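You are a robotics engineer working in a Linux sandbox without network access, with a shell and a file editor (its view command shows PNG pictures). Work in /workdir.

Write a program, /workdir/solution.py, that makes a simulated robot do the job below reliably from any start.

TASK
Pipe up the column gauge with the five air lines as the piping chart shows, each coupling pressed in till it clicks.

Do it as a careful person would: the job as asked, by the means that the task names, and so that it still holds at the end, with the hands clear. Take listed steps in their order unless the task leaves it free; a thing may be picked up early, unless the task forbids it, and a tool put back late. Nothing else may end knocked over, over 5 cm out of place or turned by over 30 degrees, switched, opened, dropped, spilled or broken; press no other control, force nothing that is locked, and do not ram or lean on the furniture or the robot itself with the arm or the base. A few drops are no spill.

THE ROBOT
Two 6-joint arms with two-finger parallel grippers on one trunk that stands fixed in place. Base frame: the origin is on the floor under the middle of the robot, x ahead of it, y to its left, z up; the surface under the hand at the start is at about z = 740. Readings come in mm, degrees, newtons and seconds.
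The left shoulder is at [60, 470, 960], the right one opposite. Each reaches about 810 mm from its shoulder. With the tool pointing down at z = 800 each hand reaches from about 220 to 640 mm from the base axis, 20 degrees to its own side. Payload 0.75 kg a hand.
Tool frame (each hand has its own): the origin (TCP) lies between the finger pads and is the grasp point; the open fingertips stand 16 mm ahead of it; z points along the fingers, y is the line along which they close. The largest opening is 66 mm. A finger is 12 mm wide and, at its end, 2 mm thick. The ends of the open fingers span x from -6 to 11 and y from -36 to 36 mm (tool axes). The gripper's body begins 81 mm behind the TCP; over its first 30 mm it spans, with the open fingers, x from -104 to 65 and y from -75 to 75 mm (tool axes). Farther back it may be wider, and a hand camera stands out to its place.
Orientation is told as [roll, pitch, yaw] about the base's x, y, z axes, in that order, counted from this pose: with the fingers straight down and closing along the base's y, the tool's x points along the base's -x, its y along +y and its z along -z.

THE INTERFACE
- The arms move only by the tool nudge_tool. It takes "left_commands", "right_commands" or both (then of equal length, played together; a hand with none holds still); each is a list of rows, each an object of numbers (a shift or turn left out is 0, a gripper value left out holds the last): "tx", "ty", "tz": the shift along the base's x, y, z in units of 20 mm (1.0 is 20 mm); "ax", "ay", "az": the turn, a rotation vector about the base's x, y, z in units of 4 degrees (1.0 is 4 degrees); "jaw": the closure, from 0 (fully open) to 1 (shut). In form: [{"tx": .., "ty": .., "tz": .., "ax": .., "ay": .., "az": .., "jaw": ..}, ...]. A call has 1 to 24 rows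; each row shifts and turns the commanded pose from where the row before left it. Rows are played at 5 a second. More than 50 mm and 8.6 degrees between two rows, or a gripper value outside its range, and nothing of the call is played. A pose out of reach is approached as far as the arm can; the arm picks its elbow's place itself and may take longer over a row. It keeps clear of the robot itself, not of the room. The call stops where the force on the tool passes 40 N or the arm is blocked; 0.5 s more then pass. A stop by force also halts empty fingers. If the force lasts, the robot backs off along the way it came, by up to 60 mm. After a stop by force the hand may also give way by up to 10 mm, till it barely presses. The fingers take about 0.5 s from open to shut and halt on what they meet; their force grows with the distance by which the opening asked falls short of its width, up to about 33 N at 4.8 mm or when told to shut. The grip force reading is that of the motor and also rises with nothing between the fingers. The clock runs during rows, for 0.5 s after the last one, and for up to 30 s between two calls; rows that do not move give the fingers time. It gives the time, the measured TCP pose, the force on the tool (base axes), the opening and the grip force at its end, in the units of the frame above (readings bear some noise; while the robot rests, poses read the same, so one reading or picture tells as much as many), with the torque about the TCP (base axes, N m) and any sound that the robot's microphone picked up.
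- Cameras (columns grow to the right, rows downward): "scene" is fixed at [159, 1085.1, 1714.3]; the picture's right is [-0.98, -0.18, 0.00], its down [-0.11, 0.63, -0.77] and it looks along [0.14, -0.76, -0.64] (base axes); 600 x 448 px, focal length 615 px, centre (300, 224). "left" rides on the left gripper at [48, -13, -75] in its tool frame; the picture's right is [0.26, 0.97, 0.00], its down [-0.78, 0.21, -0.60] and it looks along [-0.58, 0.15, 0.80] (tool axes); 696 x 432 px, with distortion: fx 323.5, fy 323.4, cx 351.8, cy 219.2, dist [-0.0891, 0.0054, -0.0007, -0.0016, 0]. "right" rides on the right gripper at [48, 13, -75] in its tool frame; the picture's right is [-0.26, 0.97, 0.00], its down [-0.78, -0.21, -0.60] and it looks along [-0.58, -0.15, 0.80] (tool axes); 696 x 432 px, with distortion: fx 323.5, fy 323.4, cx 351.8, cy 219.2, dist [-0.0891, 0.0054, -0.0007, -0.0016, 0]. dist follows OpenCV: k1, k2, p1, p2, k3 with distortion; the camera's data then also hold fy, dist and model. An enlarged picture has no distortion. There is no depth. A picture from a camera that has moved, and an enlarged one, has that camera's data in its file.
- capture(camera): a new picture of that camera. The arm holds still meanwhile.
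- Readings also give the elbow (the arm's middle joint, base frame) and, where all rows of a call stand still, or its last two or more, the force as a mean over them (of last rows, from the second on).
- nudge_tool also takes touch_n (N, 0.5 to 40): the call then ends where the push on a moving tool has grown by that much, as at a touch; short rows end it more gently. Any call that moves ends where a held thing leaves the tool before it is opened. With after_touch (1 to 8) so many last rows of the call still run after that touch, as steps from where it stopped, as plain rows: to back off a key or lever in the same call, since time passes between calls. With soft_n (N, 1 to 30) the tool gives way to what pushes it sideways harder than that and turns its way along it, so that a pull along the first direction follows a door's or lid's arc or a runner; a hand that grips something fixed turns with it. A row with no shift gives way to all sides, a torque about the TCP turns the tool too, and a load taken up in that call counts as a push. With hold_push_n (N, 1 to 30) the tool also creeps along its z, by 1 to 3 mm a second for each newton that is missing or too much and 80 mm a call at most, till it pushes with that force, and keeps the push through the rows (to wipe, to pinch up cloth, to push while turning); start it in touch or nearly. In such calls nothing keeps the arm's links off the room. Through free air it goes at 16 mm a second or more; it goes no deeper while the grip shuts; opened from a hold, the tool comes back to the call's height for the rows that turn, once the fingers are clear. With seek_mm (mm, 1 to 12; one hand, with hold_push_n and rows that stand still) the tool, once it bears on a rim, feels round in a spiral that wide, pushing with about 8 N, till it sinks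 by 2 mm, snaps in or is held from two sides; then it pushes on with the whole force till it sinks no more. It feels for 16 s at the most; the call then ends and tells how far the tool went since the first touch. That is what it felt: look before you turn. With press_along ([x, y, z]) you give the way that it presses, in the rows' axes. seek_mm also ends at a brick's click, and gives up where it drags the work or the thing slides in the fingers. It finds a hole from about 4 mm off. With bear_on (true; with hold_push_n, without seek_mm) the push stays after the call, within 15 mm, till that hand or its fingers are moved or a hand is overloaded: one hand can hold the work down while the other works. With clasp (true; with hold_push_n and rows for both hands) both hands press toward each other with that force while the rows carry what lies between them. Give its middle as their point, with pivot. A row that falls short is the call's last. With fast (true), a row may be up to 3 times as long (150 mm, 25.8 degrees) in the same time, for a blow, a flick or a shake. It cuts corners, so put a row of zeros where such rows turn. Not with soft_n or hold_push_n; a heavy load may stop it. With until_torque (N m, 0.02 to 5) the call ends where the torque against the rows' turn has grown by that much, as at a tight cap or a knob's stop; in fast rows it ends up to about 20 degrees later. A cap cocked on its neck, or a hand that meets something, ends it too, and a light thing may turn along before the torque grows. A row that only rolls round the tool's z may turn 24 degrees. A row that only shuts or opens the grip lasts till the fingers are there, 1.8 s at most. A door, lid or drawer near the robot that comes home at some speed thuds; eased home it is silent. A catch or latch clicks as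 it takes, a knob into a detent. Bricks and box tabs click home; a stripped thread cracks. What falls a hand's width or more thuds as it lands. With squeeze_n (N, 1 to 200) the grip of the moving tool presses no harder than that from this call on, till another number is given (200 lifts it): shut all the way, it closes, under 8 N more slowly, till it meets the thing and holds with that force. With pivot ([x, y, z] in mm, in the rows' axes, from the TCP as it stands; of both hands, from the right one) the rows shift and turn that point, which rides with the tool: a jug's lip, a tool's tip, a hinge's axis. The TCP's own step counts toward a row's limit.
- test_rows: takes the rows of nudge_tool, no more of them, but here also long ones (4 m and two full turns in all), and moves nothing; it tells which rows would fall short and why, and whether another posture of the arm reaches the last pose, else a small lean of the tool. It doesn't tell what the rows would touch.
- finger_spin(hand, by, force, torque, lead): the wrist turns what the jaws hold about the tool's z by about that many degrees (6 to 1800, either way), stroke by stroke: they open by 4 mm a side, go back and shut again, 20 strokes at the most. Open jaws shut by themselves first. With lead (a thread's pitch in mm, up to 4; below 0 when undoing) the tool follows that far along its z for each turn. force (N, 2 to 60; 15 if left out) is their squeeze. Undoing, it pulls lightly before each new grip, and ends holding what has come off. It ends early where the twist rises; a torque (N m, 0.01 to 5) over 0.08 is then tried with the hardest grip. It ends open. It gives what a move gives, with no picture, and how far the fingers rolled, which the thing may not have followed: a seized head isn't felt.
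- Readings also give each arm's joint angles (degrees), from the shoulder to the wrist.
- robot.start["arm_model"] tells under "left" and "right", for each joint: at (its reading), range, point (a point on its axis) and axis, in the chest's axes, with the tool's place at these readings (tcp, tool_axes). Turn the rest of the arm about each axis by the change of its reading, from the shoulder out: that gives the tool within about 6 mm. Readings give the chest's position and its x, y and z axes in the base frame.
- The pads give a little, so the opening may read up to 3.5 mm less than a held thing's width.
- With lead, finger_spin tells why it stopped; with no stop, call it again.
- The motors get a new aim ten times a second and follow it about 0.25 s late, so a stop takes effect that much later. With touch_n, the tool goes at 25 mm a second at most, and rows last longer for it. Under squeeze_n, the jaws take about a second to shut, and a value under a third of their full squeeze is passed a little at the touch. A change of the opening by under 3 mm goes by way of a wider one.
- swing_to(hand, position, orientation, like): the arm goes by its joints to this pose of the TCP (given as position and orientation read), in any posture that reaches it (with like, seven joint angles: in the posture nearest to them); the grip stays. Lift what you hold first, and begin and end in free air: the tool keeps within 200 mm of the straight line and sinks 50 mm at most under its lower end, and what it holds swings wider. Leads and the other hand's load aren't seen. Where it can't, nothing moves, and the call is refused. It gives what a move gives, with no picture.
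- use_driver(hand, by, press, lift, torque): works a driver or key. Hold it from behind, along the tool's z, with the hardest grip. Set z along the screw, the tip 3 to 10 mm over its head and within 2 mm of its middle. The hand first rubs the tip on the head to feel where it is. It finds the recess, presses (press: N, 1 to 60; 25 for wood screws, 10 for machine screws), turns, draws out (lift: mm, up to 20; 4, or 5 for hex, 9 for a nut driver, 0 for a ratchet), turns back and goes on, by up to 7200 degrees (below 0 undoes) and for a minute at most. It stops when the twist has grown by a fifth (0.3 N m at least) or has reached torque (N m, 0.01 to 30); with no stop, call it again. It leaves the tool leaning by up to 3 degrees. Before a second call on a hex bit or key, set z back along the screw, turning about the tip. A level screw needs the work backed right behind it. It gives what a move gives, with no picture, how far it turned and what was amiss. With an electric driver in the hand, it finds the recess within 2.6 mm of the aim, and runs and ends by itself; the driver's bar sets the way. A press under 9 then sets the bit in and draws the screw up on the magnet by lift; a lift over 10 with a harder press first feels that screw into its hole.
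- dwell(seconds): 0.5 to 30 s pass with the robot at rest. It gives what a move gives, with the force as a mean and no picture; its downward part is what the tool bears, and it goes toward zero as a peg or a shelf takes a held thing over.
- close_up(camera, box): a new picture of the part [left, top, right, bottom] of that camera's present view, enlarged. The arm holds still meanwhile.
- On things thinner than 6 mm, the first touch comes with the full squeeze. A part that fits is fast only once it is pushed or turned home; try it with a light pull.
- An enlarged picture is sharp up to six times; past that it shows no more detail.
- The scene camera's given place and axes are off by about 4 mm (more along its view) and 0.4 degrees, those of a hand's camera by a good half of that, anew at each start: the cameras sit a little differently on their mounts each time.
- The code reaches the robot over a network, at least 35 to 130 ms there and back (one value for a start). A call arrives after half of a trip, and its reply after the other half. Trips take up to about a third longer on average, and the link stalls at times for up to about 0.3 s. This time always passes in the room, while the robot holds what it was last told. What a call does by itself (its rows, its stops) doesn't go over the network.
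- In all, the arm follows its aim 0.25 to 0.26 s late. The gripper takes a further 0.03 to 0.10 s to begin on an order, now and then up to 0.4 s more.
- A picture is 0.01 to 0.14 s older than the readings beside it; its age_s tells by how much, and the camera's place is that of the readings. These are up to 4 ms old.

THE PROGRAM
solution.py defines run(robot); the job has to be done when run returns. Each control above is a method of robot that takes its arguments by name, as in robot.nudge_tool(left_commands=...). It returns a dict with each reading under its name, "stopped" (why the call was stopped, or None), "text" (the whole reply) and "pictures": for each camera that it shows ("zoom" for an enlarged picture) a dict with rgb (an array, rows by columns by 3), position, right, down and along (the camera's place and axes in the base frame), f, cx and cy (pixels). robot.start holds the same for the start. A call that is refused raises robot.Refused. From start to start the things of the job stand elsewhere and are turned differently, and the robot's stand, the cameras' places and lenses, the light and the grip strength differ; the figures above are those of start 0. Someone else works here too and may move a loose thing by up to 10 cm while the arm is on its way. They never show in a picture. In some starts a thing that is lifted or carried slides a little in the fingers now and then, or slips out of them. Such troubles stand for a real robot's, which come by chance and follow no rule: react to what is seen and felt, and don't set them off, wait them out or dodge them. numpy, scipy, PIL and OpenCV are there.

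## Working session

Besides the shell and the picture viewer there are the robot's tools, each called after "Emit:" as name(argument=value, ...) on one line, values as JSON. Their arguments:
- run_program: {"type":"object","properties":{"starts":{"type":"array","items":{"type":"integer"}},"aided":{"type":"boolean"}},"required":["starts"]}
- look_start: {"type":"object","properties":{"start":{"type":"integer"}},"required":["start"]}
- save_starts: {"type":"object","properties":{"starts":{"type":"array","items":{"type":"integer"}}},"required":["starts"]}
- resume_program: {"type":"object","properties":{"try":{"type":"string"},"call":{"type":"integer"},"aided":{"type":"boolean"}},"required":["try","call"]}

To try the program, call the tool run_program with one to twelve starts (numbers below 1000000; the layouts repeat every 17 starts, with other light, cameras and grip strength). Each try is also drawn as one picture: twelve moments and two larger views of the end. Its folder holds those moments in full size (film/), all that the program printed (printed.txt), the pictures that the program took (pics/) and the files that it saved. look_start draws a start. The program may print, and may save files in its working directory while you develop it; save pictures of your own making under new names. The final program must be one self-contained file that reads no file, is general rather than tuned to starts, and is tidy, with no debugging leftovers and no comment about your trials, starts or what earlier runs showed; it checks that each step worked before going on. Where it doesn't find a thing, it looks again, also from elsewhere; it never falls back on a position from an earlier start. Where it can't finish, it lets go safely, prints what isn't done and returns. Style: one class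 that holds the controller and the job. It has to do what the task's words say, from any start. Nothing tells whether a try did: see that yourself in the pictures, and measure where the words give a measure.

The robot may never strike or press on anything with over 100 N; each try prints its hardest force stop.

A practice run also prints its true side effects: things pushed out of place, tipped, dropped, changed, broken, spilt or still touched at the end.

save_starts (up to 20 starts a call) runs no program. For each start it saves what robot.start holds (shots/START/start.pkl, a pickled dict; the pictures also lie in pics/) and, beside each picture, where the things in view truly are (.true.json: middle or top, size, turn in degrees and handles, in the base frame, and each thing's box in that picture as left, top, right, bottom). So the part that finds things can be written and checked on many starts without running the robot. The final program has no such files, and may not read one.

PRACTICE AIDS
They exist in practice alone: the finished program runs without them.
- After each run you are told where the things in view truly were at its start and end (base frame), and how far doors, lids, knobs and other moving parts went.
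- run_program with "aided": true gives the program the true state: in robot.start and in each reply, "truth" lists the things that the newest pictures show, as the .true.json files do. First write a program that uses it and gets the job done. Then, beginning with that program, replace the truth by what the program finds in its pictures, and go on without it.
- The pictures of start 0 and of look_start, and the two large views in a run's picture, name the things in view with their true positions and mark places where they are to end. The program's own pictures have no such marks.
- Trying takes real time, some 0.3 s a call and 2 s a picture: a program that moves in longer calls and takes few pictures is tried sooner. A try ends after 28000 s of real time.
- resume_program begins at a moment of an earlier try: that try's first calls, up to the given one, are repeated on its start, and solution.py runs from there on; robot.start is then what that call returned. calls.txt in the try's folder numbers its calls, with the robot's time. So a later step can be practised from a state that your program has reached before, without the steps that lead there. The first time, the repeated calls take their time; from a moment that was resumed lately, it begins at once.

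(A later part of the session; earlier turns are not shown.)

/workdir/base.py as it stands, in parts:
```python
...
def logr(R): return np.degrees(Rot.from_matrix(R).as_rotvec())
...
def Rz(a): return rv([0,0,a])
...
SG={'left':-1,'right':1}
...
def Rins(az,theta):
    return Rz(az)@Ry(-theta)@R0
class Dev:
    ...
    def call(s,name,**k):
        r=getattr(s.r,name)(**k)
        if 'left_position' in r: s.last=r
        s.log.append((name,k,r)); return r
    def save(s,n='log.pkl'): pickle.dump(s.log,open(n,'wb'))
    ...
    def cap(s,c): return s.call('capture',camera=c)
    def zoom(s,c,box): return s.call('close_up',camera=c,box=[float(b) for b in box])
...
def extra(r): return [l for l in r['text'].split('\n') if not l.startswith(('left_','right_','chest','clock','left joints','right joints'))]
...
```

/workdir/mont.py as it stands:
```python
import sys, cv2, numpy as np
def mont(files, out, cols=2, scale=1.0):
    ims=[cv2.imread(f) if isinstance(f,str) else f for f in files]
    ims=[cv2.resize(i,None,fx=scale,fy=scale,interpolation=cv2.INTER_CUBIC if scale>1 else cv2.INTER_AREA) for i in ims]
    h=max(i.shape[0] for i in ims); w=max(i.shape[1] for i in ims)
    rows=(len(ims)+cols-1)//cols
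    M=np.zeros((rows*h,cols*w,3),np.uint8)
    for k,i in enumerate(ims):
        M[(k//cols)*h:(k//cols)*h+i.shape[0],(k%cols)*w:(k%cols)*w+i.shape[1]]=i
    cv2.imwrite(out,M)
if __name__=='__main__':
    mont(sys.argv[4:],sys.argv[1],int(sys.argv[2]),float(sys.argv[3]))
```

View /workdir/v/a.png

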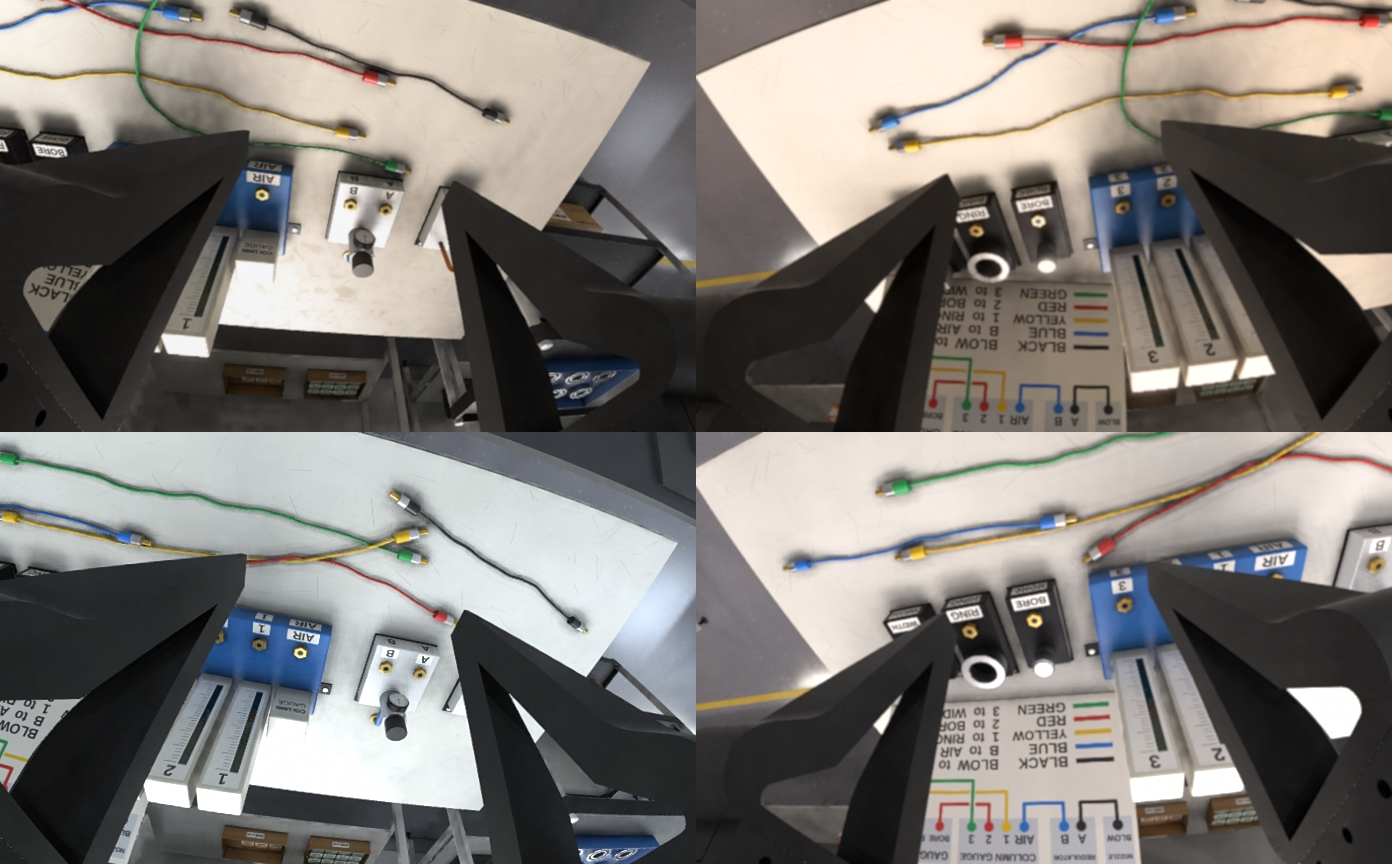

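```bash
cd /workdir && cat > e1.py <<'EOF'
def both(d,goal,jaw):
    n=1
    for h in SG:
        p,R=d.cmd[h]; n=max(n,int(np.ceil(np.linalg.norm(goal[h][0]-p)/40)),int(np.ceil(np.linalg.norm(logr(goal[h][1]@R.T))/8)))
    k={}
    for h in SG:
        p,R=d.cmd[h]; t=(goal[h][0]-p)/20/n; a=logr(goal[h][1]@R.T)/4/n
        k[h+'_commands']=[dict(tx=t[0],ty=t[1],tz=t[2],ax=a[0],ay=a[1],az=a[2],jaw=jaw)]*n+[{}]
        d.cmd[h]=goal[h]
    r=d.call('nudge_tool',**k); print(r['stopped'],[l for l in extra(r) if 'reach' in l])
def run(robot):
    d=Dev(robot)
    try:
        for x,z,tilt in ((290,1090,-2),(400,1030,17)):
            both(d,{h:(np.array([x,-SG[h]*250.,z]),Rins(0,tilt)@Rz(SG[h]*15)) for h in SG},0)
            for h in SG:
                d.cap(h); d.zoom(h,[0,0,348,216]); d.zoom(h,[348,0,696,216])
    finally: d.save()
EOF
cat base.py fit.py dev2.py e1.py > solution.py
```

```text
(no output)
```

Emit:
run_program(starts=[0,7])

```text
start 0: the program ran to its end; ended at 4 s after 14 calls; force stops 0; side effects: none; picture: runs/010_start0/film.png
truly, at the start (base frame, mm): black air line middle [349.0, 240.0, 743.0]; black coupling middle [378.0, 409.0, 747.0], turned -12.0 degrees; black coupling middle [321.0, 71.0, 747.0], turned -12.0 degrees; blue air line middle [350.0, -181.0, 743.0]; blue coupling middle [328.0, -2.0, 747.0], turned 10.0 degrees; blue coupling middle [378.0, -359.0, 747.0], turned 2.0 degrees; yellow air line middle [421.0, -67.0, 742.0]; yellow coupling middle [441.0, 213.0, 747.0], turned -6.0 degrees; yellow coupling middle [411.0, -346.0, 747.0], turned -10.0 degrees; red air line middle [349.0, 23.0, 743.0]; red coupling middle [362.0, 234.0, 747.0], turned -7.0 degrees; red coupling middle [320.0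, -185.0, 747.0], turned -99.0 degrees; green air line middle [439.0, 55.0, 744.0]; green coupling middle [482.0, 293.0, 747.0], turned -9.0 degrees; green coupling middle [280.0, -1.0, 747.0], turned 141.0 degrees
truly, at the end (base frame, mm): black air line middle [349.0, 240.0, 743.0]; black coupling middle [378.0, 409.0, 747.0], turned -12.0 degrees; black coupling middle [321.0, 71.0, 747.0], turned -12.0 degrees; blue air line middle [350.0, -181.0, 743.0]; blue coupling middle [328.0, -2.0, 747.0], turned 10.0 degrees; blue coupling middle [378.0, -359.0, 747.0], turned 2.0 degrees; yellow air line middle [421.0, -67.0, 742.0]; yellow coupling middle [441.0, 213.0, 747.0], turned -6.0 degrees; yellow coupling middle [411.0, -346.0, 747.0], turned -10.0 degrees; red air line middle [349.0, 23.0, 743.0]; red coupling middle [362.0, 234.0, 747.0], turned -7.0 degrees; red coupling middle [320.0, -185.0, 747.0], turned -99.0 degrees; green air line middle [439.0, 55.0, 744.0]; green coupling middle [482.0, 293.0, 747.0], turned -9.0 degrees; green coupling middle [280.0, -1.0, 747.0], turned 141.0 degrees; piping chart middle [778.0, -317.0, 873.0], turned -104.0 degrees
None []
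None []

start 7: the program ran to its end; ended at 4 s after 14 calls; force stops 0; side effects: none; picture: runs/010_start7/film.png
truly, at the start (base frame, mm): black air line middle [315.0, 355.0, 743.0]; black coupling middle [365.0, 518.0, 747.0], turned -19.0 degrees; black coupling middle [264.0, 191.0, 747.0], turned -20.0 degrees; blue air line middle [370.0, -323.0, 743.0]; blue coupling middle [383.0, -142.0, 747.0], turned -3.0 degrees; blue coupling middle [358.0, -504.0, 747.0], turned -5.0 degrees; yellow air line middle [374.0, -54.0, 744.0]; yellow coupling middle [299.0, 212.0, 747.0], turned 26.0 degrees; yellow coupling middle [382.0, -334.0, 747.0], turned -179.0 degrees; red air line middle [381.0, 98.0, 744.0]; red coupling middle [405.0, 303.0, 747.0], turned -14.0 degrees; red coupling middle [429.0, -103.0, 747.0], turned 20.0 degrees; green air line middle [316.0, -47.0, 742.0]; green coupling middle [328.0, 224.0, 747.0], turned -4.0 degrees; green coupling middle [305.0, -319.0, 747.0], turned -5.0 degrees
truly, at the end (base frame, mm): black air line middle [315.0, 355.0, 743.0]; black coupling middle [365.0, 518.0, 747.0], turned -19.0 degrees; black coupling middle [264.0, 191.0, 747.0], turned -20.0 degrees; blue air line middle [370.0, -323.0, 743.0]; blue coupling middle [383.0, -142.0, 747.0], turned -3.0 degrees; blue coupling middle [358.0, -504.0, 747.0], turned -5.0 degrees; yellow air line middle [374.0, -54.0, 744.0]; yellow coupling middle [299.0, 212.0, 747.0], turned 26.0 degrees; yellow coupling middle [382.0, -334.0, 747.0], turned -179.0 degrees; red air line middle [381.0, 98.0, 744.0]; red coupling middle [405.0, 303.0, 747.0], turned -14.0 degrees; red coupling middle [429.0, -103.0, 747.0], turned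 20.0 degrees; green air line middle [316.0, -47.0, 742.0]; green coupling middle [328.0, 224.0, 747.0], turned -4.0 degrees; piping chart middle [752.0, -310.0, 873.0], turned -94.0 degrees
None []
None []
```

```bash
cd /workdir && ls runs/010_start7/pics/*.png && python3 mont.py v/a.png 3 0.75 $(ls runs/010_start7/pics/*.png | tail -12)
```

```text
runs/010_start7/pics/000_left.png
runs/010_start7/pics/000_right.png
runs/010_start7/pics/000_scene.png
runs/010_start7/pics/002_left.png
runs/010_start7/pics/003_zoom.png
runs/010_start7/pics/004_zoom.png
runs/010_start7/pics/005_right.png
runs/010_start7/pics/006_zoom.png
runs/010_start7/pics/007_zoom.png
runs/010_start7/pics/009_left.png
runs/010_start7/pics/010_zoom.png
runs/010_start7/pics/011_zoom.png
runs/010_start7/pics/012_right.png
runs/010_start7/pics/013_zoom.png
runs/010_start7/pics/014_zoom.png
```

View /workdir/v/a.png

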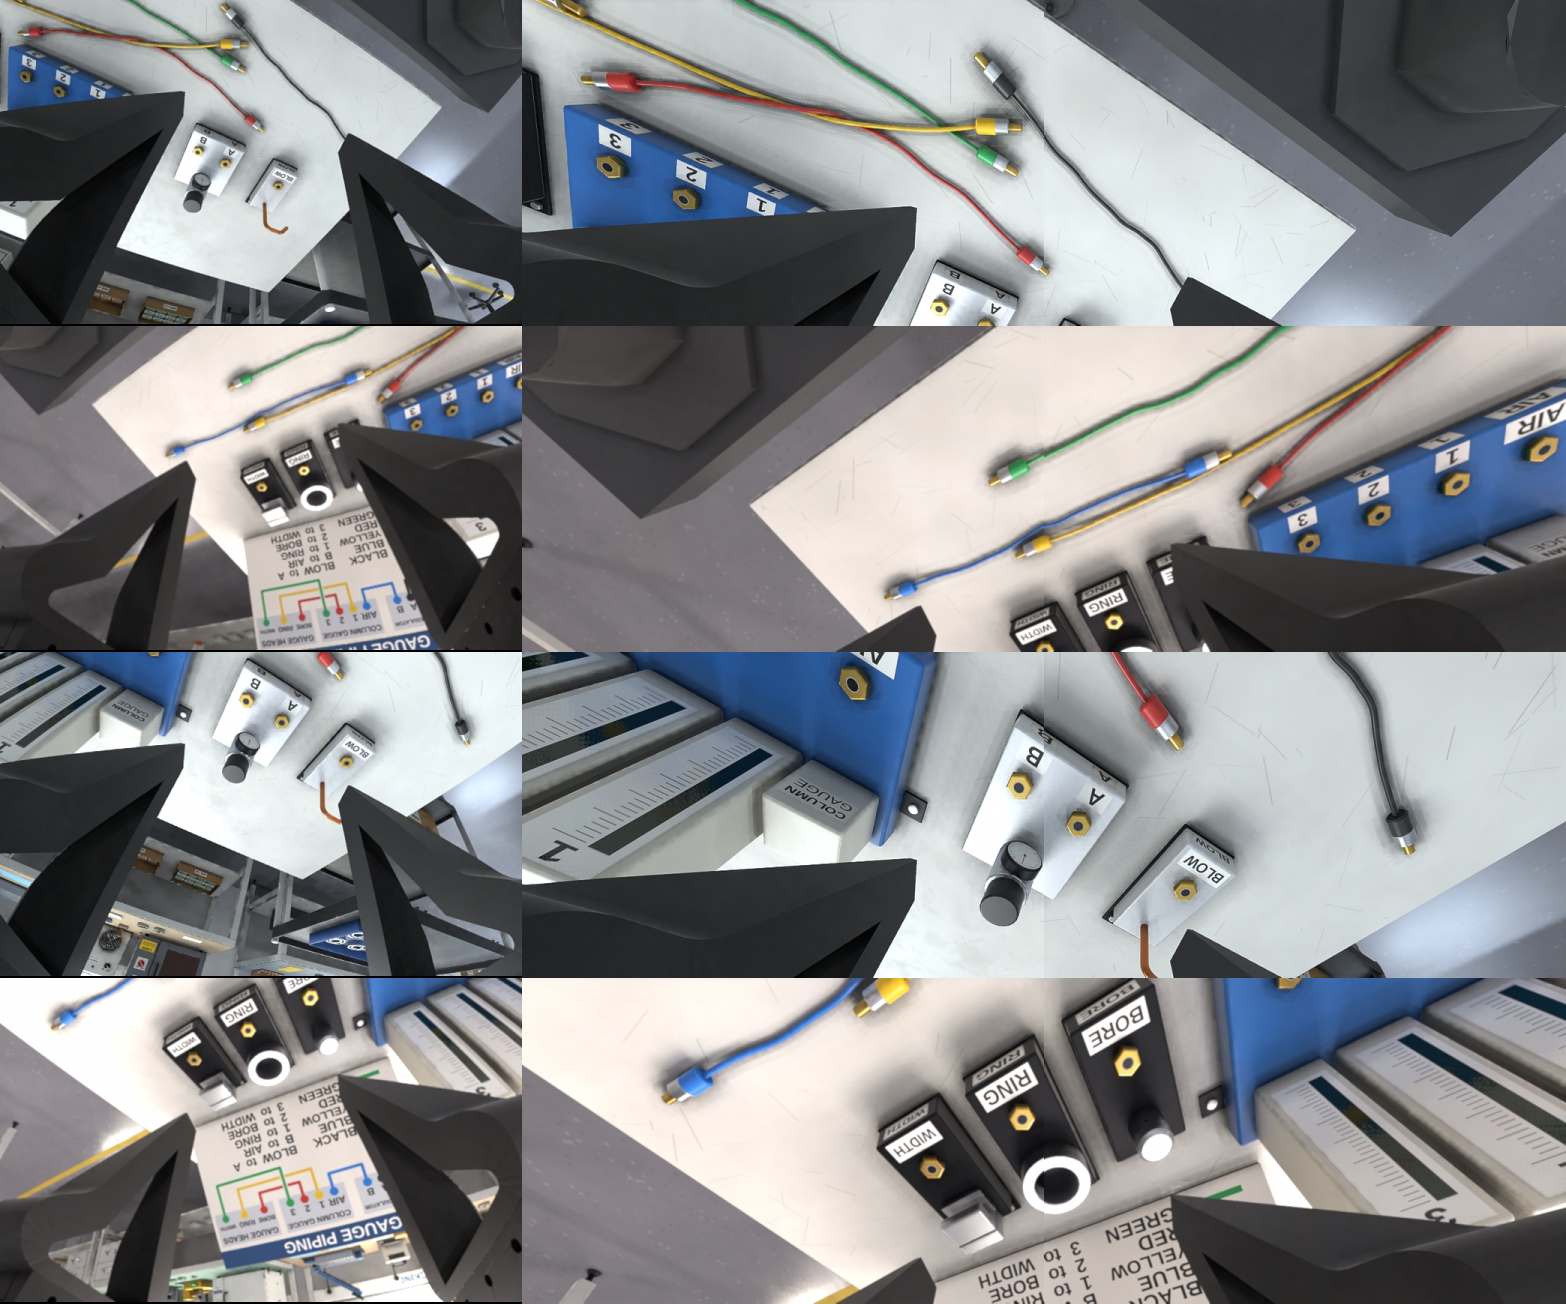

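```bash
cd /workdir && python3 - <<'EOF'
s=open('e1.py').read()
s=s.replace("Rz(SG[h]*15)) for h in SG},0)","Rz(-SG[h]*15)) for h in SG},1)").replace("((290,1090,-2),(400,1030,17))","((270,1090,-2),(400,1050,8))").replace("[{}]","[{}]*3").replace("; print(r['stopped'],[l for l in extra(r) if 'reach' in l])","")
open('e1.py','w').write(s)
EOF
cat base.py fit.py dev2.py e1.py > solution.py
```

```text
(no output)
```

Emit:
run_program(starts=[17,18,19,20,21,22,23,24,25], aided=true)

```text
start 17: the program ran to its end; ended at 5 s after 14 calls; force stops 0; side effects: none; picture: runs/011_start17/film.png
truly, at the start (base frame, mm): black air line middle [349.0, 240.0, 743.0]; black coupling middle [378.0, 409.0, 747.0], turned -12.0 degrees; black coupling middle [321.0, 71.0, 747.0], turned -12.0 degrees; blue air line middle [350.0, -181.0, 743.0]; blue coupling middle [328.0, -2.0, 747.0], turned 10.0 degrees; blue coupling middle [378.0, -359.0, 747.0], turned 2.0 degrees; yellow air line middle [421.0, -67.0, 742.0]; yellow coupling middle [441.0, 213.0, 747.0], turned -6.0 degrees; yellow coupling middle [411.0, -346.0, 747.0], turned -10.0 degrees; red air line middle [349.0, 23.0, 743.0]; red coupling middle [362.0, 234.0, 747.0], turned -7.0 degrees; red coupling middle [320.0, -185.0, 747.0], turned -99.0 degrees; green air line middle [439.0, 55.0, 744.0]; green coupling middle [482.0, 293.0, 747.0], turned -9.0 degrees; green coupling middle [280.0, -1.0, 747.0], turned 141.0 degrees
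truly, at the end (base frame, mm): black air line middle [349.0, 240.0, 743.0]; black coupling middle [378.0, 409.0, 747.0], turned -12.0 degrees; black coupling middle [321.0, 71.0, 747.0], turned -12.0 degrees; blue air line middle [350.0, -181.0, 743.0]; blue coupling middle [328.0, -2.0, 747.0], turned 10.0 degrees; blue coupling middle [378.0, -359.0, 747.0], turned 2.0 degrees; yellow air line middle [421.0, -67.0, 742.0]; yellow coupling middle [441.0, 213.0, 747.0], turned -6.0 degrees; yellow coupling middle [411.0, -346.0, 747.0], turned -10.0 degrees; red air line middle [349.0, 23.0, 743.0]; red coupling middle [362.0, 234.0, 747.0], turned -7.0 degrees; red coupling middle [320.0, -185.0, 747.0], turned -99.0 degrees; green air line middle [439.0, 55.0, 744.0]; green coupling middle [482.0, 293.0, 747.0], turned -9.0 degrees; green coupling middle [280.0, -1.0, 747.0], turned 141.0 degrees; piping chart middle [778.0, -317.0, 873.0], turned -104.0 degrees

start 18: the program ran to its end; ended at 5 s after 14 calls; force stops 0; side effects: none; picture: runs/011_start18/film.png
truly, at the start (base frame, mm): black air line middle [364.0, 326.0, 744.0]; black coupling middle [377.0, 497.0, 747.0], turned -5.0 degrees; black coupling middle [335.0, 158.0, 747.0], turned -27.0 degrees; blue air line middle [323.0, 1.0, 743.0]; blue coupling middle [289.0, 180.0, 747.0], turned 9.0 degrees; blue coupling middle [357.0, -177.0, 747.0], turned 9.0 degrees; yellow air line middle [432.0, 27.0, 742.0]; yellow coupling middle [467.0, 306.0, 747.0], turned -12.0 degrees; yellow coupling middle [397.0, -252.0, 747.0], turned -12.0 degrees; red air line middle [415.0, 214.0, 744.0]; red coupling middle [452.0, 422.0, 747.0], turned -14.0 degrees; red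 coupling middle [358.0, 12.0, 747.0], turned -61.0 degrees; green air line middle [380.0, 174.0, 742.0]; green coupling middle [331.0, 440.0, 747.0], turned 3.0 degrees; green coupling middle [406.0, -94.0, 747.0], turned 0.0 degrees
truly, at the end (base frame, mm): black air line middle [364.0, 326.0, 744.0]; black coupling middle [377.0, 497.0, 747.0], turned -5.0 degrees; black coupling middle [335.0, 158.0, 747.0], turned -27.0 degrees; blue air line middle [323.0, 1.0, 743.0]; blue coupling middle [289.0, 180.0, 747.0], turned 9.0 degrees; blue coupling middle [357.0, -177.0, 747.0], turned 9.0 degrees; yellow air line middle [432.0, 27.0, 742.0]; yellow coupling middle [467.0, 306.0, 747.0], turned -12.0 degrees; yellow coupling middle [397.0, -252.0, 747.0], turned -12.0 degrees; red air line middle [415.0, 214.0, 744.0]; red coupling middle [452.0, 422.0, 747.0], turned -14.0 degrees; red coupling middle [358.0, 12.0, 747.0], turned -61.0 degrees; green air line middle [380.0, 174.0, 742.0]; green coupling middle [331.0, 440.0, 747.0], turned 3.0 degrees; green coupling middle [406.0, -94.0, 747.0], turned 0.0 degrees; piping chart middle [774.0, -219.0, 873.0], turned -93.0 degrees

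start 19: the program ran to its end; ended at 6 s after 14 calls; force stops 0; side effects: none; picture: runs/011_start19/film.png
truly, at the start (base frame, mm): black air line middle [363.0, 237.0, 743.0]; black coupling middle [394.0, 406.0, 747.0], turned -19.0 degrees; black coupling middle [331.0, 69.0, 747.0], turned -15.0 degrees; blue air line middle [377.0, -252.0, 743.0]; blue coupling middle [382.0, -70.0, 747.0], turned -3.0 degrees; blue coupling middle [373.0, -433.0, 747.0], turned -3.0 degrees; yellow air line middle [359.0, -6.0, 742.0]; yellow coupling middle [399.0, 273.0, 747.0], turned -15.0 degrees; yellow coupling middle [319.0, -284.0, 747.0], turned -14.0 degrees; red air line middle [321.0, 178.0, 743.0]; red coupling middle [338.0, 389.0, 747.0], turned -6.0 degrees; red coupling middle [304.0, -32.0, 747.0], turned -6.0 degrees; green air line middle [370.0, -6.0, 744.0]; green coupling middle [357.0, 264.0, 747.0], turned -82.0 degrees; green coupling middle [359.0, -277.0, 747.0], turned -5.0 degrees
truly, at the end (base frame, mm): black air line middle [363.0, 237.0, 743.0]; black coupling middle [394.0, 406.0, 747.0], turned -19.0 degrees; black coupling middle [331.0, 69.0, 747.0], turned -15.0 degrees; blue air line middle [377.0, -252.0, 743.0]; blue coupling middle [382.0, -70.0, 747.0], turned -3.0 degrees; blue coupling middle [373.0, -433.0, 747.0], turned -3.0 degrees; yellow air line middle [359.0, -6.0, 742.0]; yellow coupling middle [399.0, 273.0, 747.0], turned -15.0 degrees; yellow coupling middle [319.0, -284.0, 747.0], turned -14.0 degrees; red air line middle [321.0, 178.0, 743.0]; red coupling middle [338.0, 389.0, 747.0], turned -6.0 degrees; red coupling middle [304.0, -32.0, 747.0], turned -6.0 degrees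; green air line middle [370.0, -6.0, 744.0]; green coupling middle [357.0, 264.0, 747.0], turned -82.0 degrees; green coupling middle [359.0, -277.0, 747.0], turned -5.0 degrees; piping chart middle [763.0, -302.0, 873.0], turned -83.0 degrees

start 20: the program ran to its end; ended at 5 s after 14 calls; force stops 0; side effects: none; picture: runs/011_start20/film.png
truly, at the start (base frame, mm): black air line middle [414.0, 229.0, 743.0]; black coupling middle [453.0, 395.0, 747.0], turned -15.0 degrees; black coupling middle [375.0, 62.0, 747.0], turned -16.0 degrees; blue air line middle [427.0, -252.0, 743.0]; blue coupling middle [480.0, -79.0, 747.0], turned -19.0 degrees; blue coupling middle [371.0, -425.0, 747.0], turned -26.0 degrees; yellow air line middle [509.0, -159.0, 742.0]; yellow coupling middle [517.0, 122.0, 747.0], turned -4.0 degrees; yellow coupling middle [500.0, -441.0, 747.0], turned -4.0 degrees; red air line middle [419.0, -29.0, 743.0]; red coupling middle [428.0, 182.0, 747.0], turned -2.0 degrees; red coupling middle [391.0, -237.0, 747.0], turned -16.0 degrees; green air line middle [448.0, -51.0, 743.0]; green coupling middle [468.0, 220.0, 747.0], turned -5.0 degrees; green coupling middle [430.0, -321.0, 747.0], turned -8.0 degrees
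truly, at the end (base frame, mm): black air line middle [414.0, 229.0, 743.0]; black coupling middle [453.0, 395.0, 747.0], turned -15.0 degrees; black coupling middle [375.0, 62.0, 747.0], turned -16.0 degrees; blue air line middle [427.0, -252.0, 743.0]; blue coupling middle [480.0, -79.0, 747.0], turned -19.0 degrees; blue coupling middle [371.0, -425.0, 747.0], turned -26.0 degrees; yellow air line middle [509.0, -159.0, 742.0]; yellow coupling middle [517.0, 122.0, 747.0], turned -4.0 degrees; yellow coupling middle [500.0, -441.0, 747.0], turned -4.0 degrees; red air line middle [419.0, -29.0, 743.0]; red coupling middle [428.0, 182.0, 747.0], turned -2.0 degrees; red coupling middle [391.0, -237.0, 747.0], turned -16.0 degrees; green air line middle [448.0, -51.0, 743.0]; green coupling middle [468.0, 220.0, 747.0], turned -5.0 degrees; green coupling middle [430.0, -321.0, 747.0], turned -8.0 degrees

start 21: the program ran to its end; ended at 5 s after 14 calls; force stops 0; side effects: none; picture: runs/011_start21/film.png
truly, at the start (base frame, mm): black air line middle [385.0, 362.0, 743.0]; black coupling middle [408.0, 532.0, 747.0], turned -10.0 degrees; black coupling middle [363.0, 192.0, 747.0], turned -10.0 degrees; blue air line middle [409.0, -147.0, 743.0]; blue coupling middle [382.0, 33.0, 747.0], turned 2.0 degrees; blue coupling middle [431.0, -327.0, 747.0], turned -1.0 degrees; yellow air line middle [497.0, 90.0, 742.0]; yellow coupling middle [507.0, 372.0, 747.0], turned -5.0 degrees; yellow coupling middle [488.0, -191.0, 747.0], turned -4.0 degrees; red air line middle [414.0, 46.0, 743.0]; red coupling middle [418.0, 256.0, 747.0], turned -8.0 degrees; red coupling middle [382.0, -159.0, 747.0], turned -108.0 degrees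; green air line middle [447.0, 51.0, 742.0]; green coupling middle [464.0, 322.0, 747.0], turned -4.0 degrees; green coupling middle [430.0, -220.0, 747.0], turned -3.0 degrees
truly, at the end (base frame, mm): black air line middle [385.0, 362.0, 743.0]; black coupling middle [408.0, 532.0, 747.0], turned -10.0 degrees; black coupling middle [363.0, 192.0, 747.0], turned -10.0 degrees; blue air line middle [409.0, -147.0, 743.0]; blue coupling middle [382.0, 33.0, 747.0], turned 2.0 degrees; blue coupling middle [431.0, -327.0, 747.0], turned -1.0 degrees; yellow air line middle [497.0, 90.0, 742.0]; yellow coupling middle [507.0, 372.0, 747.0], turned -5.0 degrees; yellow coupling middle [488.0, -191.0, 747.0], turned -4.0 degrees; red air line middle [414.0, 46.0, 743.0]; red coupling middle [418.0, 256.0, 747.0], turned -8.0 degrees; red coupling middle [382.0, -159.0, 747.0], turned -108.0 degrees; green air line middle [447.0, 51.0, 742.0]; green coupling middle [464.0, 322.0, 747.0], turned -4.0 degrees; green coupling middle [430.0, -220.0, 747.0], turned -3.0 degrees

start 22: the program ran to its end; ended at 5 s after 14 calls; force stops 0; side effects: none; picture: runs/011_start22/film.png
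truly, at the start (base frame, mm): black air line middle [346.0, 295.0, 743.0]; black coupling middle [369.0, 465.0, 747.0], turned -7.0 degrees; black coupling middle [325.0, 124.0, 747.0], turned -6.0 degrees; blue air line middle [307.0, -182.0, 743.0]; blue coupling middle [323.0, -2.0, 747.0], turned -11.0 degrees; blue coupling middle [292.0, -363.0, 747.0], turned -9.0 degrees; yellow air line middle [450.0, -27.0, 742.0]; yellow coupling middle [468.0, 254.0, 747.0], turned -6.0 degrees; yellow coupling middle [432.0, -308.0, 747.0], turned -6.0 degrees; red air line middle [329.0, -86.0, 745.0]; red coupling middle [346.0, 29.0, 747.0], turned -84.0 degrees; red coupling middle [376.0, -252.0, 747.0], turned 171.0 degrees; green air line middle [404.0, 59.0, 744.0]; green coupling middle [433.0, 328.0, 747.0], turned -7.0 degrees; green coupling middle [414.0, -207.0, 747.0], turned -154.0 degrees
truly, at the end (base frame, mm): black air line middle [346.0, 295.0, 743.0]; black coupling middle [369.0, 465.0, 747.0], turned -7.0 degrees; black coupling middle [325.0, 124.0, 747.0], turned -6.0 degrees; blue air line middle [307.0, -182.0, 743.0]; blue coupling middle [323.0, -2.0, 747.0], turned -11.0 degrees; yellow air line middle [450.0, -27.0, 742.0]; yellow coupling middle [468.0, 254.0, 747.0], turned -6.0 degrees; yellow coupling middle [432.0, -308.0, 747.0], turned -6.0 degrees; red air line middle [329.0, -86.0, 745.0]; red coupling middle [346.0, 29.0, 747.0], turned -84.0 degrees; red coupling middle [376.0, -252.0, 747.0], turned 171.0 degrees; green air line middle [404.0, 59.0, 744.0]; green coupling middle [433.0, 328.0, 747.0], turned -7.0 degrees; green coupling middle [414.0, -207.0, 747.0], turned -154.0 degrees

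start 23: the program ran to its end; ended at 6 s after 14 calls; force stops 0; side effects: none; picture: runs/011_start23/film.png
truly, at the start (base frame, mm): black air line middle [354.0, 313.0, 743.0]; black coupling middle [342.0, 484.0, 747.0], turned 2.0 degrees; black coupling middle [367.0, 142.0, 747.0], turned 2.0 degrees; blue air line middle [433.0, -286.0, 745.0]; blue coupling middle [538.0, -141.0, 747.0], turned -51.0 degrees; blue coupling middle [357.0, -450.0, 747.0], turned -20.0 degrees; yellow air line middle [466.0, -1.0, 742.0]; yellow coupling middle [496.0, 280.0, 747.0], turned -4.0 degrees; yellow coupling middle [447.0, -282.0, 747.0], turned 7.0 degrees; red air line middle [410.0, 41.0, 743.0]; red coupling middle [421.0, 252.0, 747.0], turned -4.0 degrees; red coupling middle [398.0, -170.0, 747.0], turned -4.0 degrees; green air line middle [437.0, 118.0, 742.0]; green coupling middle [437.0, 389.0, 747.0], turned -3.0 degrees; green coupling middle [437.0, -154.0, 747.0], turned -3.0 degrees
truly, at the end (base frame, mm): black air line middle [354.0, 313.0, 743.0]; black coupling middle [342.0, 484.0, 747.0], turned 2.0 degrees; black coupling middle [367.0, 142.0, 747.0], turned 2.0 degrees; blue air line middle [433.0, -286.0, 745.0]; blue coupling middle [538.0, -141.0, 747.0], turned -51.0 degrees; blue coupling middle [357.0, -450.0, 747.0], turned -20.0 degrees; yellow air line middle [466.0, -1.0, 742.0]; yellow coupling middle [496.0, 280.0, 747.0], turned -4.0 degrees; yellow coupling middle [447.0, -282.0, 747.0], turned 7.0 degrees; red air line middle [410.0, 41.0, 743.0]; red coupling middle [421.0, 252.0, 747.0], turned -4.0 degrees; red coupling middle [398.0, -170.0, 747.0], turned -4.0 degrees; green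 air line middle [437.0, 118.0, 742.0]; green coupling middle [437.0, 389.0, 747.0], turned -3.0 degrees; green coupling middle [437.0, -154.0, 747.0], turned -3.0 degrees

start 24: the program ran to its end; ended at 5 s after 14 calls; force stops 0; side effects: none; picture: runs/011_start24/film.png
truly, at the start (base frame, mm): black air line middle [315.0, 355.0, 743.0]; black coupling middle [365.0, 518.0, 747.0], turned -19.0 degrees; black coupling middle [264.0, 191.0, 747.0], turned -20.0 degrees; blue air line middle [370.0, -323.0, 743.0]; blue coupling middle [383.0, -142.0, 747.0], turned -3.0 degrees; blue coupling middle [358.0, -504.0, 747.0], turned -5.0 degrees; yellow air line middle [374.0, -54.0, 744.0]; yellow coupling middle [299.0, 212.0, 747.0], turned 26.0 degrees; yellow coupling middle [382.0, -334.0, 747.0], turned -179.0 degrees; red air line middle [381.0, 98.0, 744.0]; red coupling middle [405.0, 303.0, 747.0], turned -14.0 degrees; red coupling middle [429.0, -103.0, 747.0], turned 20.0 degrees; green air line middle [316.0, -47.0, 742.0]; green coupling middle [328.0, 224.0, 747.0], turned -4.0 degrees; green coupling middle [305.0, -319.0, 747.0], turned -5.0 degrees
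truly, at the end (base frame, mm): black air line middle [315.0, 355.0, 743.0]; black coupling middle [365.0, 518.0, 747.0], turned -19.0 degrees; black coupling middle [264.0, 191.0, 747.0], turned -20.0 degrees; blue air line middle [370.0, -323.0, 743.0]; blue coupling middle [383.0, -142.0, 747.0], turned -3.0 degrees; blue coupling middle [358.0, -504.0, 747.0], turned -5.0 degrees; yellow air line middle [374.0, -54.0, 744.0]; yellow coupling middle [299.0, 212.0, 747.0], turned 26.0 degrees; yellow coupling middle [382.0, -334.0, 747.0], turned -179.0 degrees; red air line middle [381.0, 98.0, 744.0]; red coupling middle [405.0, 303.0, 747.0], turned -14.0 degrees; red coupling middle [429.0, -103.0, 747.0], turned 20.0 degrees; green air line middle [316.0, -47.0, 742.0]; green coupling middle [328.0, 224.0, 747.0], turned -4.0 degrees; piping chart middle [752.0, -310.0, 873.0], turned -94.0 degrees

start 25: the program ran to its end; ended at 6 s after 14 calls; force stops 0; side effects: none; picture: runs/011_start25/film.png
truly, at the start (base frame, mm): black air line middle [304.0, 216.0, 744.0]; black coupling middle [318.0, 387.0, 747.0], turned -5.0 degrees; black coupling middle [272.0, 49.0, 747.0], turned -109.0 degrees; blue air line middle [331.0, -295.0, 743.0]; blue coupling middle [316.0, -114.0, 747.0], turned 2.0 degrees; blue coupling middle [345.0, -476.0, 747.0], turned 2.0 degrees; yellow air line middle [474.0, 50.0, 742.0]; yellow coupling middle [481.0, 331.0, 747.0], turned -4.0 degrees; yellow coupling middle [467.0, -232.0, 747.0], turned -4.0 degrees; red air line middle [316.0, -52.0, 743.0]; red coupling middle [293.0, 158.0, 747.0], turned 22.0 degrees; red coupling middle [341.0, -262.0, 747.0], turned 8.0 degrees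; green air line middle [411.0, 59.0, 742.0]; green coupling middle [422.0, 330.0, 747.0], turned -5.0 degrees; green coupling middle [401.0, -213.0, 747.0], turned -5.0 degrees
truly, at the end (base frame, mm): black air line middle [304.0, 216.0, 744.0]; black coupling middle [272.0, 49.0, 747.0], turned -109.0 degrees; blue air line middle [331.0, -295.0, 743.0]; blue coupling middle [316.0, -114.0, 747.0], turned 2.0 degrees; blue coupling middle [345.0, -476.0, 747.0], turned 2.0 degrees; yellow air line middle [474.0, 50.0, 742.0]; yellow coupling middle [481.0, 331.0, 747.0], turned -4.0 degrees; yellow coupling middle [467.0, -232.0, 747.0], turned -4.0 degrees; red air line middle [316.0, -52.0, 743.0]; red coupling middle [293.0, 158.0, 747.0], turned 22.0 degrees; red coupling middle [341.0, -262.0, 747.0], turned 8.0 degrees; green air line middle [411.0, 59.0, 742.0]; green coupling middle [422.0, 330.0, 747.0], turned -5.0 degrees; green coupling middle [401.0, -213.0, 747.0], turned -5.0 degrees
```

Emit:
run_program(starts=[26,27,28,29,30,31,32,33], aided=true)

```text
start 26: the program ran to its end; ended at 5 s after 14 calls; force stops 0; side effects: none; picture: runs/012_start26/film.png
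truly, at the start (base frame, mm): black air line middle [334.0, 140.0, 743.0]; black coupling middle [343.0, 311.0, 747.0], turned -5.0 degrees; black coupling middle [334.0, -32.0, 747.0], turned 1.0 degrees; blue air line middle [392.0, -306.0, 745.0]; blue coupling middle [326.0, -138.0, 747.0], turned -69.0 degrees; blue coupling middle [466.0, -471.0, 747.0], turned 20.0 degrees; yellow air line middle [452.0, -38.0, 742.0]; yellow coupling middle [458.0, 244.0, 747.0], turned -4.0 degrees; yellow coupling middle [445.0, -319.0, 747.0], turned -4.0 degrees; red air line middle [366.0, -110.0, 744.0]; red coupling middle [440.0, 81.0, 747.0], turned 2.0 degrees; red coupling middle [347.0, -319.0, 747.0], turned 1.0 degrees; green air line middle [385.0, -72.0, 742.0]; green coupling middle [391.0, 199.0, 747.0], turned -4.0 degrees; green coupling middle [368.0, -341.0, 747.0], turned -7.0 degrees
truly, at the end (base frame, mm): black air line middle [334.0, 140.0, 743.0]; black coupling middle [343.0, 311.0, 747.0], turned -5.0 degrees; black coupling middle [334.0, -32.0, 747.0], turned 1.0 degrees; blue air line middle [392.0, -306.0, 745.0]; blue coupling middle [326.0, -138.0, 747.0], turned -69.0 degrees; blue coupling middle [466.0, -471.0, 747.0], turned 20.0 degrees; yellow air line middle [452.0, -38.0, 742.0]; yellow coupling middle [458.0, 244.0, 747.0], turned -4.0 degrees; yellow coupling middle [445.0, -319.0, 747.0], turned -4.0 degrees; red air line middle [366.0, -110.0, 744.0]; red coupling middle [440.0, 81.0, 747.0], turned 2.0 degrees; red coupling middle [347.0, -319.0, 747.0], turned 1.0 degrees; green air line middle [385.0, -72.0, 742.0]; green coupling middle [391.0, 199.0, 747.0], turned -4.0 degrees; green coupling middle [368.0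, -341.0, 747.0], turned -7.0 degrees

start 27: the program ran to its end; ended at 6 s after 14 calls; force stops 0; side effects: none; picture: runs/012_start27/film.png
truly, at the start (base frame, mm): black air line middle [330.0, 219.0, 743.0]; black coupling middle [328.0, 390.0, 747.0], turned -1.0 degrees; black coupling middle [333.0, 47.0, 747.0], turned -2.0 degrees; blue air line middle [342.0, -240.0, 743.0]; blue coupling middle [298.0, -64.0, 747.0], turned 9.0 degrees; blue coupling middle [381.0, -417.0, 747.0], turned 8.0 degrees; yellow air line middle [452.0, -98.0, 742.0]; yellow coupling middle [493.0, 176.0, 747.0], turned -24.0 degrees; yellow coupling middle [450.0, -378.0, 747.0], turned -2.0 degrees; red air line middle [365.0, 66.0, 743.0]; red coupling middle [369.0, 277.0, 747.0], turned -1.0 degrees; red coupling middle [334.0, -141.0, 747.0], turned -18.0 degrees; green air line middle [394.0, -20.0, 745.0]; green coupling middle [445.0, 246.0, 747.0], turned -13.0 degrees; green coupling middle [320.0, -280.0, 747.0], turned 157.0 degrees
truly, at the end (base frame, mm): black air line middle [330.0, 219.0, 743.0]; black coupling middle [328.0, 390.0, 747.0], turned -1.0 degrees; black coupling middle [333.0, 47.0, 747.0], turned -2.0 degrees; blue air line middle [342.0, -240.0, 743.0]; blue coupling middle [298.0, -64.0, 747.0], turned 9.0 degrees; blue coupling middle [381.0, -417.0, 747.0], turned 8.0 degrees; yellow air line middle [452.0, -98.0, 742.0]; yellow coupling middle [493.0, 176.0, 747.0], turned -24.0 degrees; yellow coupling middle [450.0, -378.0, 747.0], turned -2.0 degrees; red air line middle [365.0, 66.0, 743.0]; red coupling middle [369.0, 277.0, 747.0], turned -1.0 degrees; red coupling middle [334.0, -141.0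, 747.0], turned -18.0 degrees; green air line middle [394.0, -20.0, 745.0]; green coupling middle [445.0, 246.0, 747.0], turned -13.0 degrees; green coupling middle [320.0, -280.0, 747.0], turned 157.0 degrees

start 28: the program ran to its end; ended at 6 s after 14 calls; force stops 0; side effects: none; picture: runs/012_start28/film.png
truly, at the start (base frame, mm): black air line middle [432.0, 253.0, 743.0]; black coupling middle [443.0, 425.0, 747.0], turned -6.0 degrees; black coupling middle [421.0, 82.0, 747.0], turned -6.0 degrees; blue air line middle [383.0, -253.0, 744.0]; blue coupling middle [320.0, -83.0, 747.0], turned -77.0 degrees; blue coupling middle [447.0, -422.0, 747.0], turned 17.0 degrees; yellow air line middle [450.0, -11.0, 742.0]; yellow coupling middle [448.0, 270.0, 747.0], turned -2.0 degrees; yellow coupling middle [452.0, -293.0, 747.0], turned -2.0 degrees; red air line middle [347.0, -43.0, 743.0]; red coupling middle [351.0, 169.0, 747.0], turned -5.0 degrees; red coupling middle [327.0, -252.0, 747.0], turned -6.0 degrees; green air line middle [377.0, 14.0, 743.0]; green coupling middle [385.0, 286.0, 747.0], turned -4.0 degrees; green coupling middle [366.0, -257.0, 747.0], turned -155.0 degrees
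truly, at the end (base frame, mm): black air line middle [432.0, 253.0, 743.0]; black coupling middle [443.0, 425.0, 747.0], turned -6.0 degrees; black coupling middle [421.0, 82.0, 747.0], turned -6.0 degrees; blue air line middle [383.0, -253.0, 744.0]; blue coupling middle [447.0, -422.0, 747.0], turned 17.0 degrees; yellow air line middle [450.0, -11.0, 742.0]; yellow coupling middle [448.0, 270.0, 747.0], turned -2.0 degrees; yellow coupling middle [452.0, -293.0, 747.0], turned -2.0 degrees; red air line middle [347.0, -43.0, 743.0]; red coupling middle [351.0, 169.0, 747.0], turned -5.0 degrees; green air line middle [377.0, 14.0, 743.0]; green coupling middle [385.0, 286.0, 747.0], turned -4.0 degrees; green coupling middle [366.0, -257.0, 747.0], turned -155.0 degrees

start 29: the program ran to its end; ended at 5 s after 14 calls; force stops 0; side effects: none; picture: runs/012_start29/film.png
truly, at the start (base frame, mm): black air line middle [286.0, 245.0, 743.0]; black coupling middle [284.0, 417.0, 747.0], turned -2.0 degrees; black coupling middle [288.0, 74.0, 747.0], turned -2.0 degrees; blue air line middle [405.0, -182.0, 745.0]; blue coupling middle [449.0, -8.0, 747.0], turned 166.0 degrees; blue coupling middle [386.0, -362.0, 747.0], turned -6.0 degrees; yellow air line middle [458.0, -18.0, 742.0]; yellow coupling middle [472.0, 263.0, 747.0], turned -5.0 degrees; yellow coupling middle [445.0, -299.0, 747.0], turned -5.0 degrees; red air line middle [399.0, 126.0, 744.0]; red coupling middle [351.0, 331.0, 747.0], turned 6.0 degrees; red coupling middle [436.0, -79.0, 747.0], turned -178.0 degrees; green air line middle [392.0, 25.0, 742.0]; green coupling middle [430.0, 293.0, 747.0], turned -8.0 degrees; green coupling middle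 [354.0, -243.0, 747.0], turned -14.0 degrees
truly, at the end (base frame, mm): black air line middle [286.0, 245.0, 743.0]; black coupling middle [288.0, 74.0, 747.0], turned -2.0 degrees; blue air line middle [405.0, -182.0, 745.0]; blue coupling middle [449.0, -8.0, 747.0], turned 166.0 degrees; blue coupling middle [386.0, -362.0, 747.0], turned -6.0 degrees; yellow air line middle [458.0, -18.0, 742.0]; yellow coupling middle [472.0, 263.0, 747.0], turned -5.0 degrees; yellow coupling middle [445.0, -299.0, 747.0], turned -5.0 degrees; red air line middle [399.0, 126.0, 744.0]; red coupling middle [351.0, 331.0, 747.0], turned 6.0 degrees; red coupling middle [436.0, -79.0, 747.0], turned -178.0 degrees; green air line middle [392.0, 25.0, 742.0]; green coupling middle [430.0, 293.0, 747.0], turned -8.0 degrees; green coupling middle [354.0, -243.0, 747.0], turned -14.0 degrees

start 30: the program ran to its end; ended at 6 s after 14 calls; force stops 0; side effects: none; picture: runs/012_start30/film.png
truly, at the start (base frame, mm): black air line middle [368.0, 214.0, 743.0]; black coupling middle [354.0, 385.0, 747.0], turned 3.0 degrees; black coupling middle [382.0, 43.0, 747.0], turned -2.0 degrees; blue air line middle [342.0, -115.0, 745.0]; blue coupling middle [407.0, 26.0, 747.0], turned 121.0 degrees; blue coupling middle [363.0, -290.0, 747.0], turned 8.0 degrees; yellow air line middle [470.0, 0.0, 742.0]; yellow coupling middle [468.0, 282.0, 747.0], turned -2.0 degrees; yellow coupling middle [471.0, -281.0, 747.0], turned -2.0 degrees; red air line middle [314.0, 11.0, 744.0]; red coupling middle [282.0, 220.0, 747.0], turned 9.0 degrees; red coupling middle [315.0, -197.0, 747.0], turned 172.0 degrees; green air line middle [431.0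, -54.0, 742.0]; green coupling middle [436.0, 217.0, 747.0], turned -4.0 degrees; green coupling middle [426.0, -326.0, 747.0], turned -4.0 degrees
truly, at the end (base frame, mm): black air line middle [368.0, 214.0, 743.0]; black coupling middle [382.0, 43.0, 747.0], turned -2.0 degrees; blue air line middle [342.0, -115.0, 745.0]; blue coupling middle [407.0, 26.0, 747.0], turned 121.0 degrees; blue coupling middle [363.0, -290.0, 747.0], turned 8.0 degrees; yellow air line middle [470.0, 0.0, 742.0]; yellow coupling middle [468.0, 282.0, 747.0], turned -2.0 degrees; yellow coupling middle [471.0, -281.0, 747.0], turned -2.0 degrees; red air line middle [314.0, 11.0, 744.0]; red coupling middle [282.0, 220.0, 747.0], turned 9.0 degrees; red coupling middle [315.0, -197.0, 747.0], turned 172.0 degrees; green air line middle [431.0, -54.0, 742.0]; green coupling middle [436.0, 217.0, 747.0], turned -4.0 degrees; green coupling middle [426.0, -326.0, 747.0], turned -4.0 degrees

start 31: the program ran to its end; ended at 5 s after 14 calls; force stops 0; side effects: none; picture: runs/012_start31/film.png
truly, at the start (base frame, mm): black air line middle [379.0, 209.0, 743.0]; black coupling middle [332.0, 374.0, 747.0], turned 14.0 degrees; black coupling middle [426.0, 44.0, 747.0], turned 13.0 degrees; blue air line middle [314.0, -273.0, 743.0]; blue coupling middle [285.0, -94.0, 747.0], turned 7.0 degrees; blue coupling middle [342.0, -453.0, 747.0], turned 7.0 degrees; yellow air line middle [449.0, -24.0, 742.0]; yellow coupling middle [441.0, 257.0, 747.0], turned -1.0 degrees; yellow coupling middle [458.0, -305.0, 747.0], turned -1.0 degrees; red air line middle [359.0, 54.0, 743.0]; red coupling middle [336.0, 264.0, 747.0], turned 5.0 degrees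; red coupling middle [381.0, -157.0, 747.0], turned 5.0 degrees; green air line middle [384.0, -71.0, 742.0]; green coupling middle [373.0, 200.0, 747.0], turned -1.0 degrees; green coupling middle [395.0, -342.0, 747.0], turned 0.0 degrees
truly, at the end (base frame, mm): black air line middle [379.0, 209.0, 743.0]; black coupling middle [426.0, 44.0, 747.0], turned 13.0 degrees; blue air line middle [314.0, -273.0, 743.0]; blue coupling middle [285.0, -94.0, 747.0], turned 7.0 degrees; blue coupling middle [342.0, -453.0, 747.0], turned 7.0 degrees; yellow air line middle [449.0, -24.0, 742.0]; yellow coupling middle [441.0, 257.0, 747.0], turned -1.0 degrees; yellow coupling middle [458.0, -305.0, 747.0], turned -1.0 degrees; red air line middle [359.0, 54.0, 743.0]; red coupling middle [381.0, -157.0, 747.0], turned 5.0 degrees; green air line middle [384.0, -71.0, 742.0]; green coupling middle [373.0, 200.0, 747.0], turned -1.0 degrees; green coupling middle [395.0, -342.0, 747.0], turned 0.0 degrees; piping chart middle [787.0, -285.0, 873.0], turned -100.0 degrees

start 32: the program ran to its end; ended at 5 s after 14 calls; force stops 0; side effects: none; picture: runs/012_start32/film.png
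truly, at the start (base frame, mm): black air line middle [353.0, 243.0, 743.0]; black coupling middle [393.0, 410.0, 747.0], turned -17.0 degrees; black coupling middle [312.0, 77.0, 747.0], turned -8.0 degrees; blue air line middle [363.0, -239.0, 743.0]; blue coupling middle [325.0, -61.0, 747.0], turned 10.0 degrees; blue coupling middle [401.0, -416.0, 747.0], turned 10.0 degrees; yellow air line middle [441.0, -33.0, 743.0]; yellow coupling middle [446.0, 242.0, 747.0], turned 172.0 degrees; yellow coupling middle [454.0, -312.0, 747.0], turned 0.0 degrees; red air line middle [345.0, 35.0, 744.0]; red coupling middle [275.0, 232.0, 747.0], turned 31.0 degrees; red coupling middle [369.0, -174.0, 747.0], turned -176.0 degrees; green air line middle [444.0, 128.0, 743.0]; green coupling middle [452.0, 396.0, 747.0], turned -9.0 degrees; green coupling middle [414.0, -136.0, 747.0], turned -16.0 degrees
truly, at the end (base frame, mm): black air line middle [353.0, 243.0, 743.0]; black coupling middle [393.0, 410.0, 747.0], turned -17.0 degrees; black coupling middle [312.0, 77.0, 747.0], turned -8.0 degrees; blue air line middle [363.0, -239.0, 743.0]; blue coupling middle [325.0, -61.0, 747.0], turned 10.0 degrees; blue coupling middle [401.0, -416.0, 747.0], turned 10.0 degrees; yellow air line middle [441.0, -33.0, 743.0]; yellow coupling middle [446.0, 242.0, 747.0], turned 172.0 degrees; yellow coupling middle [454.0, -312.0, 747.0], turned 0.0 degrees; red air line middle [345.0, 35.0, 744.0]; red coupling middle [275.0, 232.0, 747.0], turned 31.0 degrees; red coupling middle [369.0, -174.0, 747.0], turned -176.0 degrees; green air line middle [444.0, 128.0, 743.0]; green coupling middle [452.0, 396.0, 747.0], turned -9.0 degrees; green coupling middle [414.0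, -136.0, 747.0], turned -16.0 degrees

start 33: the program ran to its end; ended at 5 s after 14 calls; force stops 0; side effects: none; picture: runs/012_start33/film.png
truly, at the start (base frame, mm): black air line middle [420.0, 138.0, 743.0]; black coupling middle [451.0, 306.0, 747.0], turned -12.0 degrees; black coupling middle [408.0, -33.0, 747.0], turned 1.0 degrees; blue air line middle [319.0, -284.0, 743.0]; blue coupling middle [335.0, -103.0, 747.0], turned -7.0 degrees; blue coupling middle [302.0, -464.0, 747.0], turned -7.0 degrees; yellow air line middle [439.0, -55.0, 742.0]; yellow coupling middle [443.0, 227.0, 747.0], turned -5.0 degrees; yellow coupling middle [440.0, -336.0, 747.0], turned -1.0 degrees; red air line middle [359.0, 31.0, 743.0]; red coupling middle [342.0, 240.0, 747.0], turned -3.0 degrees; red coupling middle [380.0, -177.0, 747.0], turned -4.0 degrees; green air line middle [370.0, -17.0, 743.0]; green coupling middle [397.0, 253.0, 747.0], turned -11.0 degrees; green coupling middle [339.0, -287.0, 747.0], turned -10.0 degrees
truly, at the end (base frame, mm): black air line middle [420.0, 138.0, 743.0]; black coupling middle [451.0, 306.0, 747.0], turned -12.0 degrees; black coupling middle [408.0, -33.0, 747.0], turned 1.0 degrees; blue air line middle [319.0, -284.0, 743.0]; blue coupling middle [335.0, -103.0, 747.0], turned -7.0 degrees; blue coupling middle [302.0, -464.0, 747.0], turned -7.0 degrees; yellow air line middle [439.0, -55.0, 742.0]; yellow coupling middle [443.0, 227.0, 747.0], turned -5.0 degrees; yellow coupling middle [440.0, -336.0, 747.0], turned -1.0 degrees; red air line middle [359.0, 31.0, 743.0]; red coupling middle [342.0, 240.0, 747.0], turned -3.0 degrees; red coupling middle [380.0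, -177.0, 747.0], turned -4.0 degrees; green air line middle [370.0, -17.0, 743.0]; green coupling middle [397.0, 253.0, 747.0], turned -11.0 degrees; green coupling middle [339.0, -287.0, 747.0], turned -10.0 degrees
```

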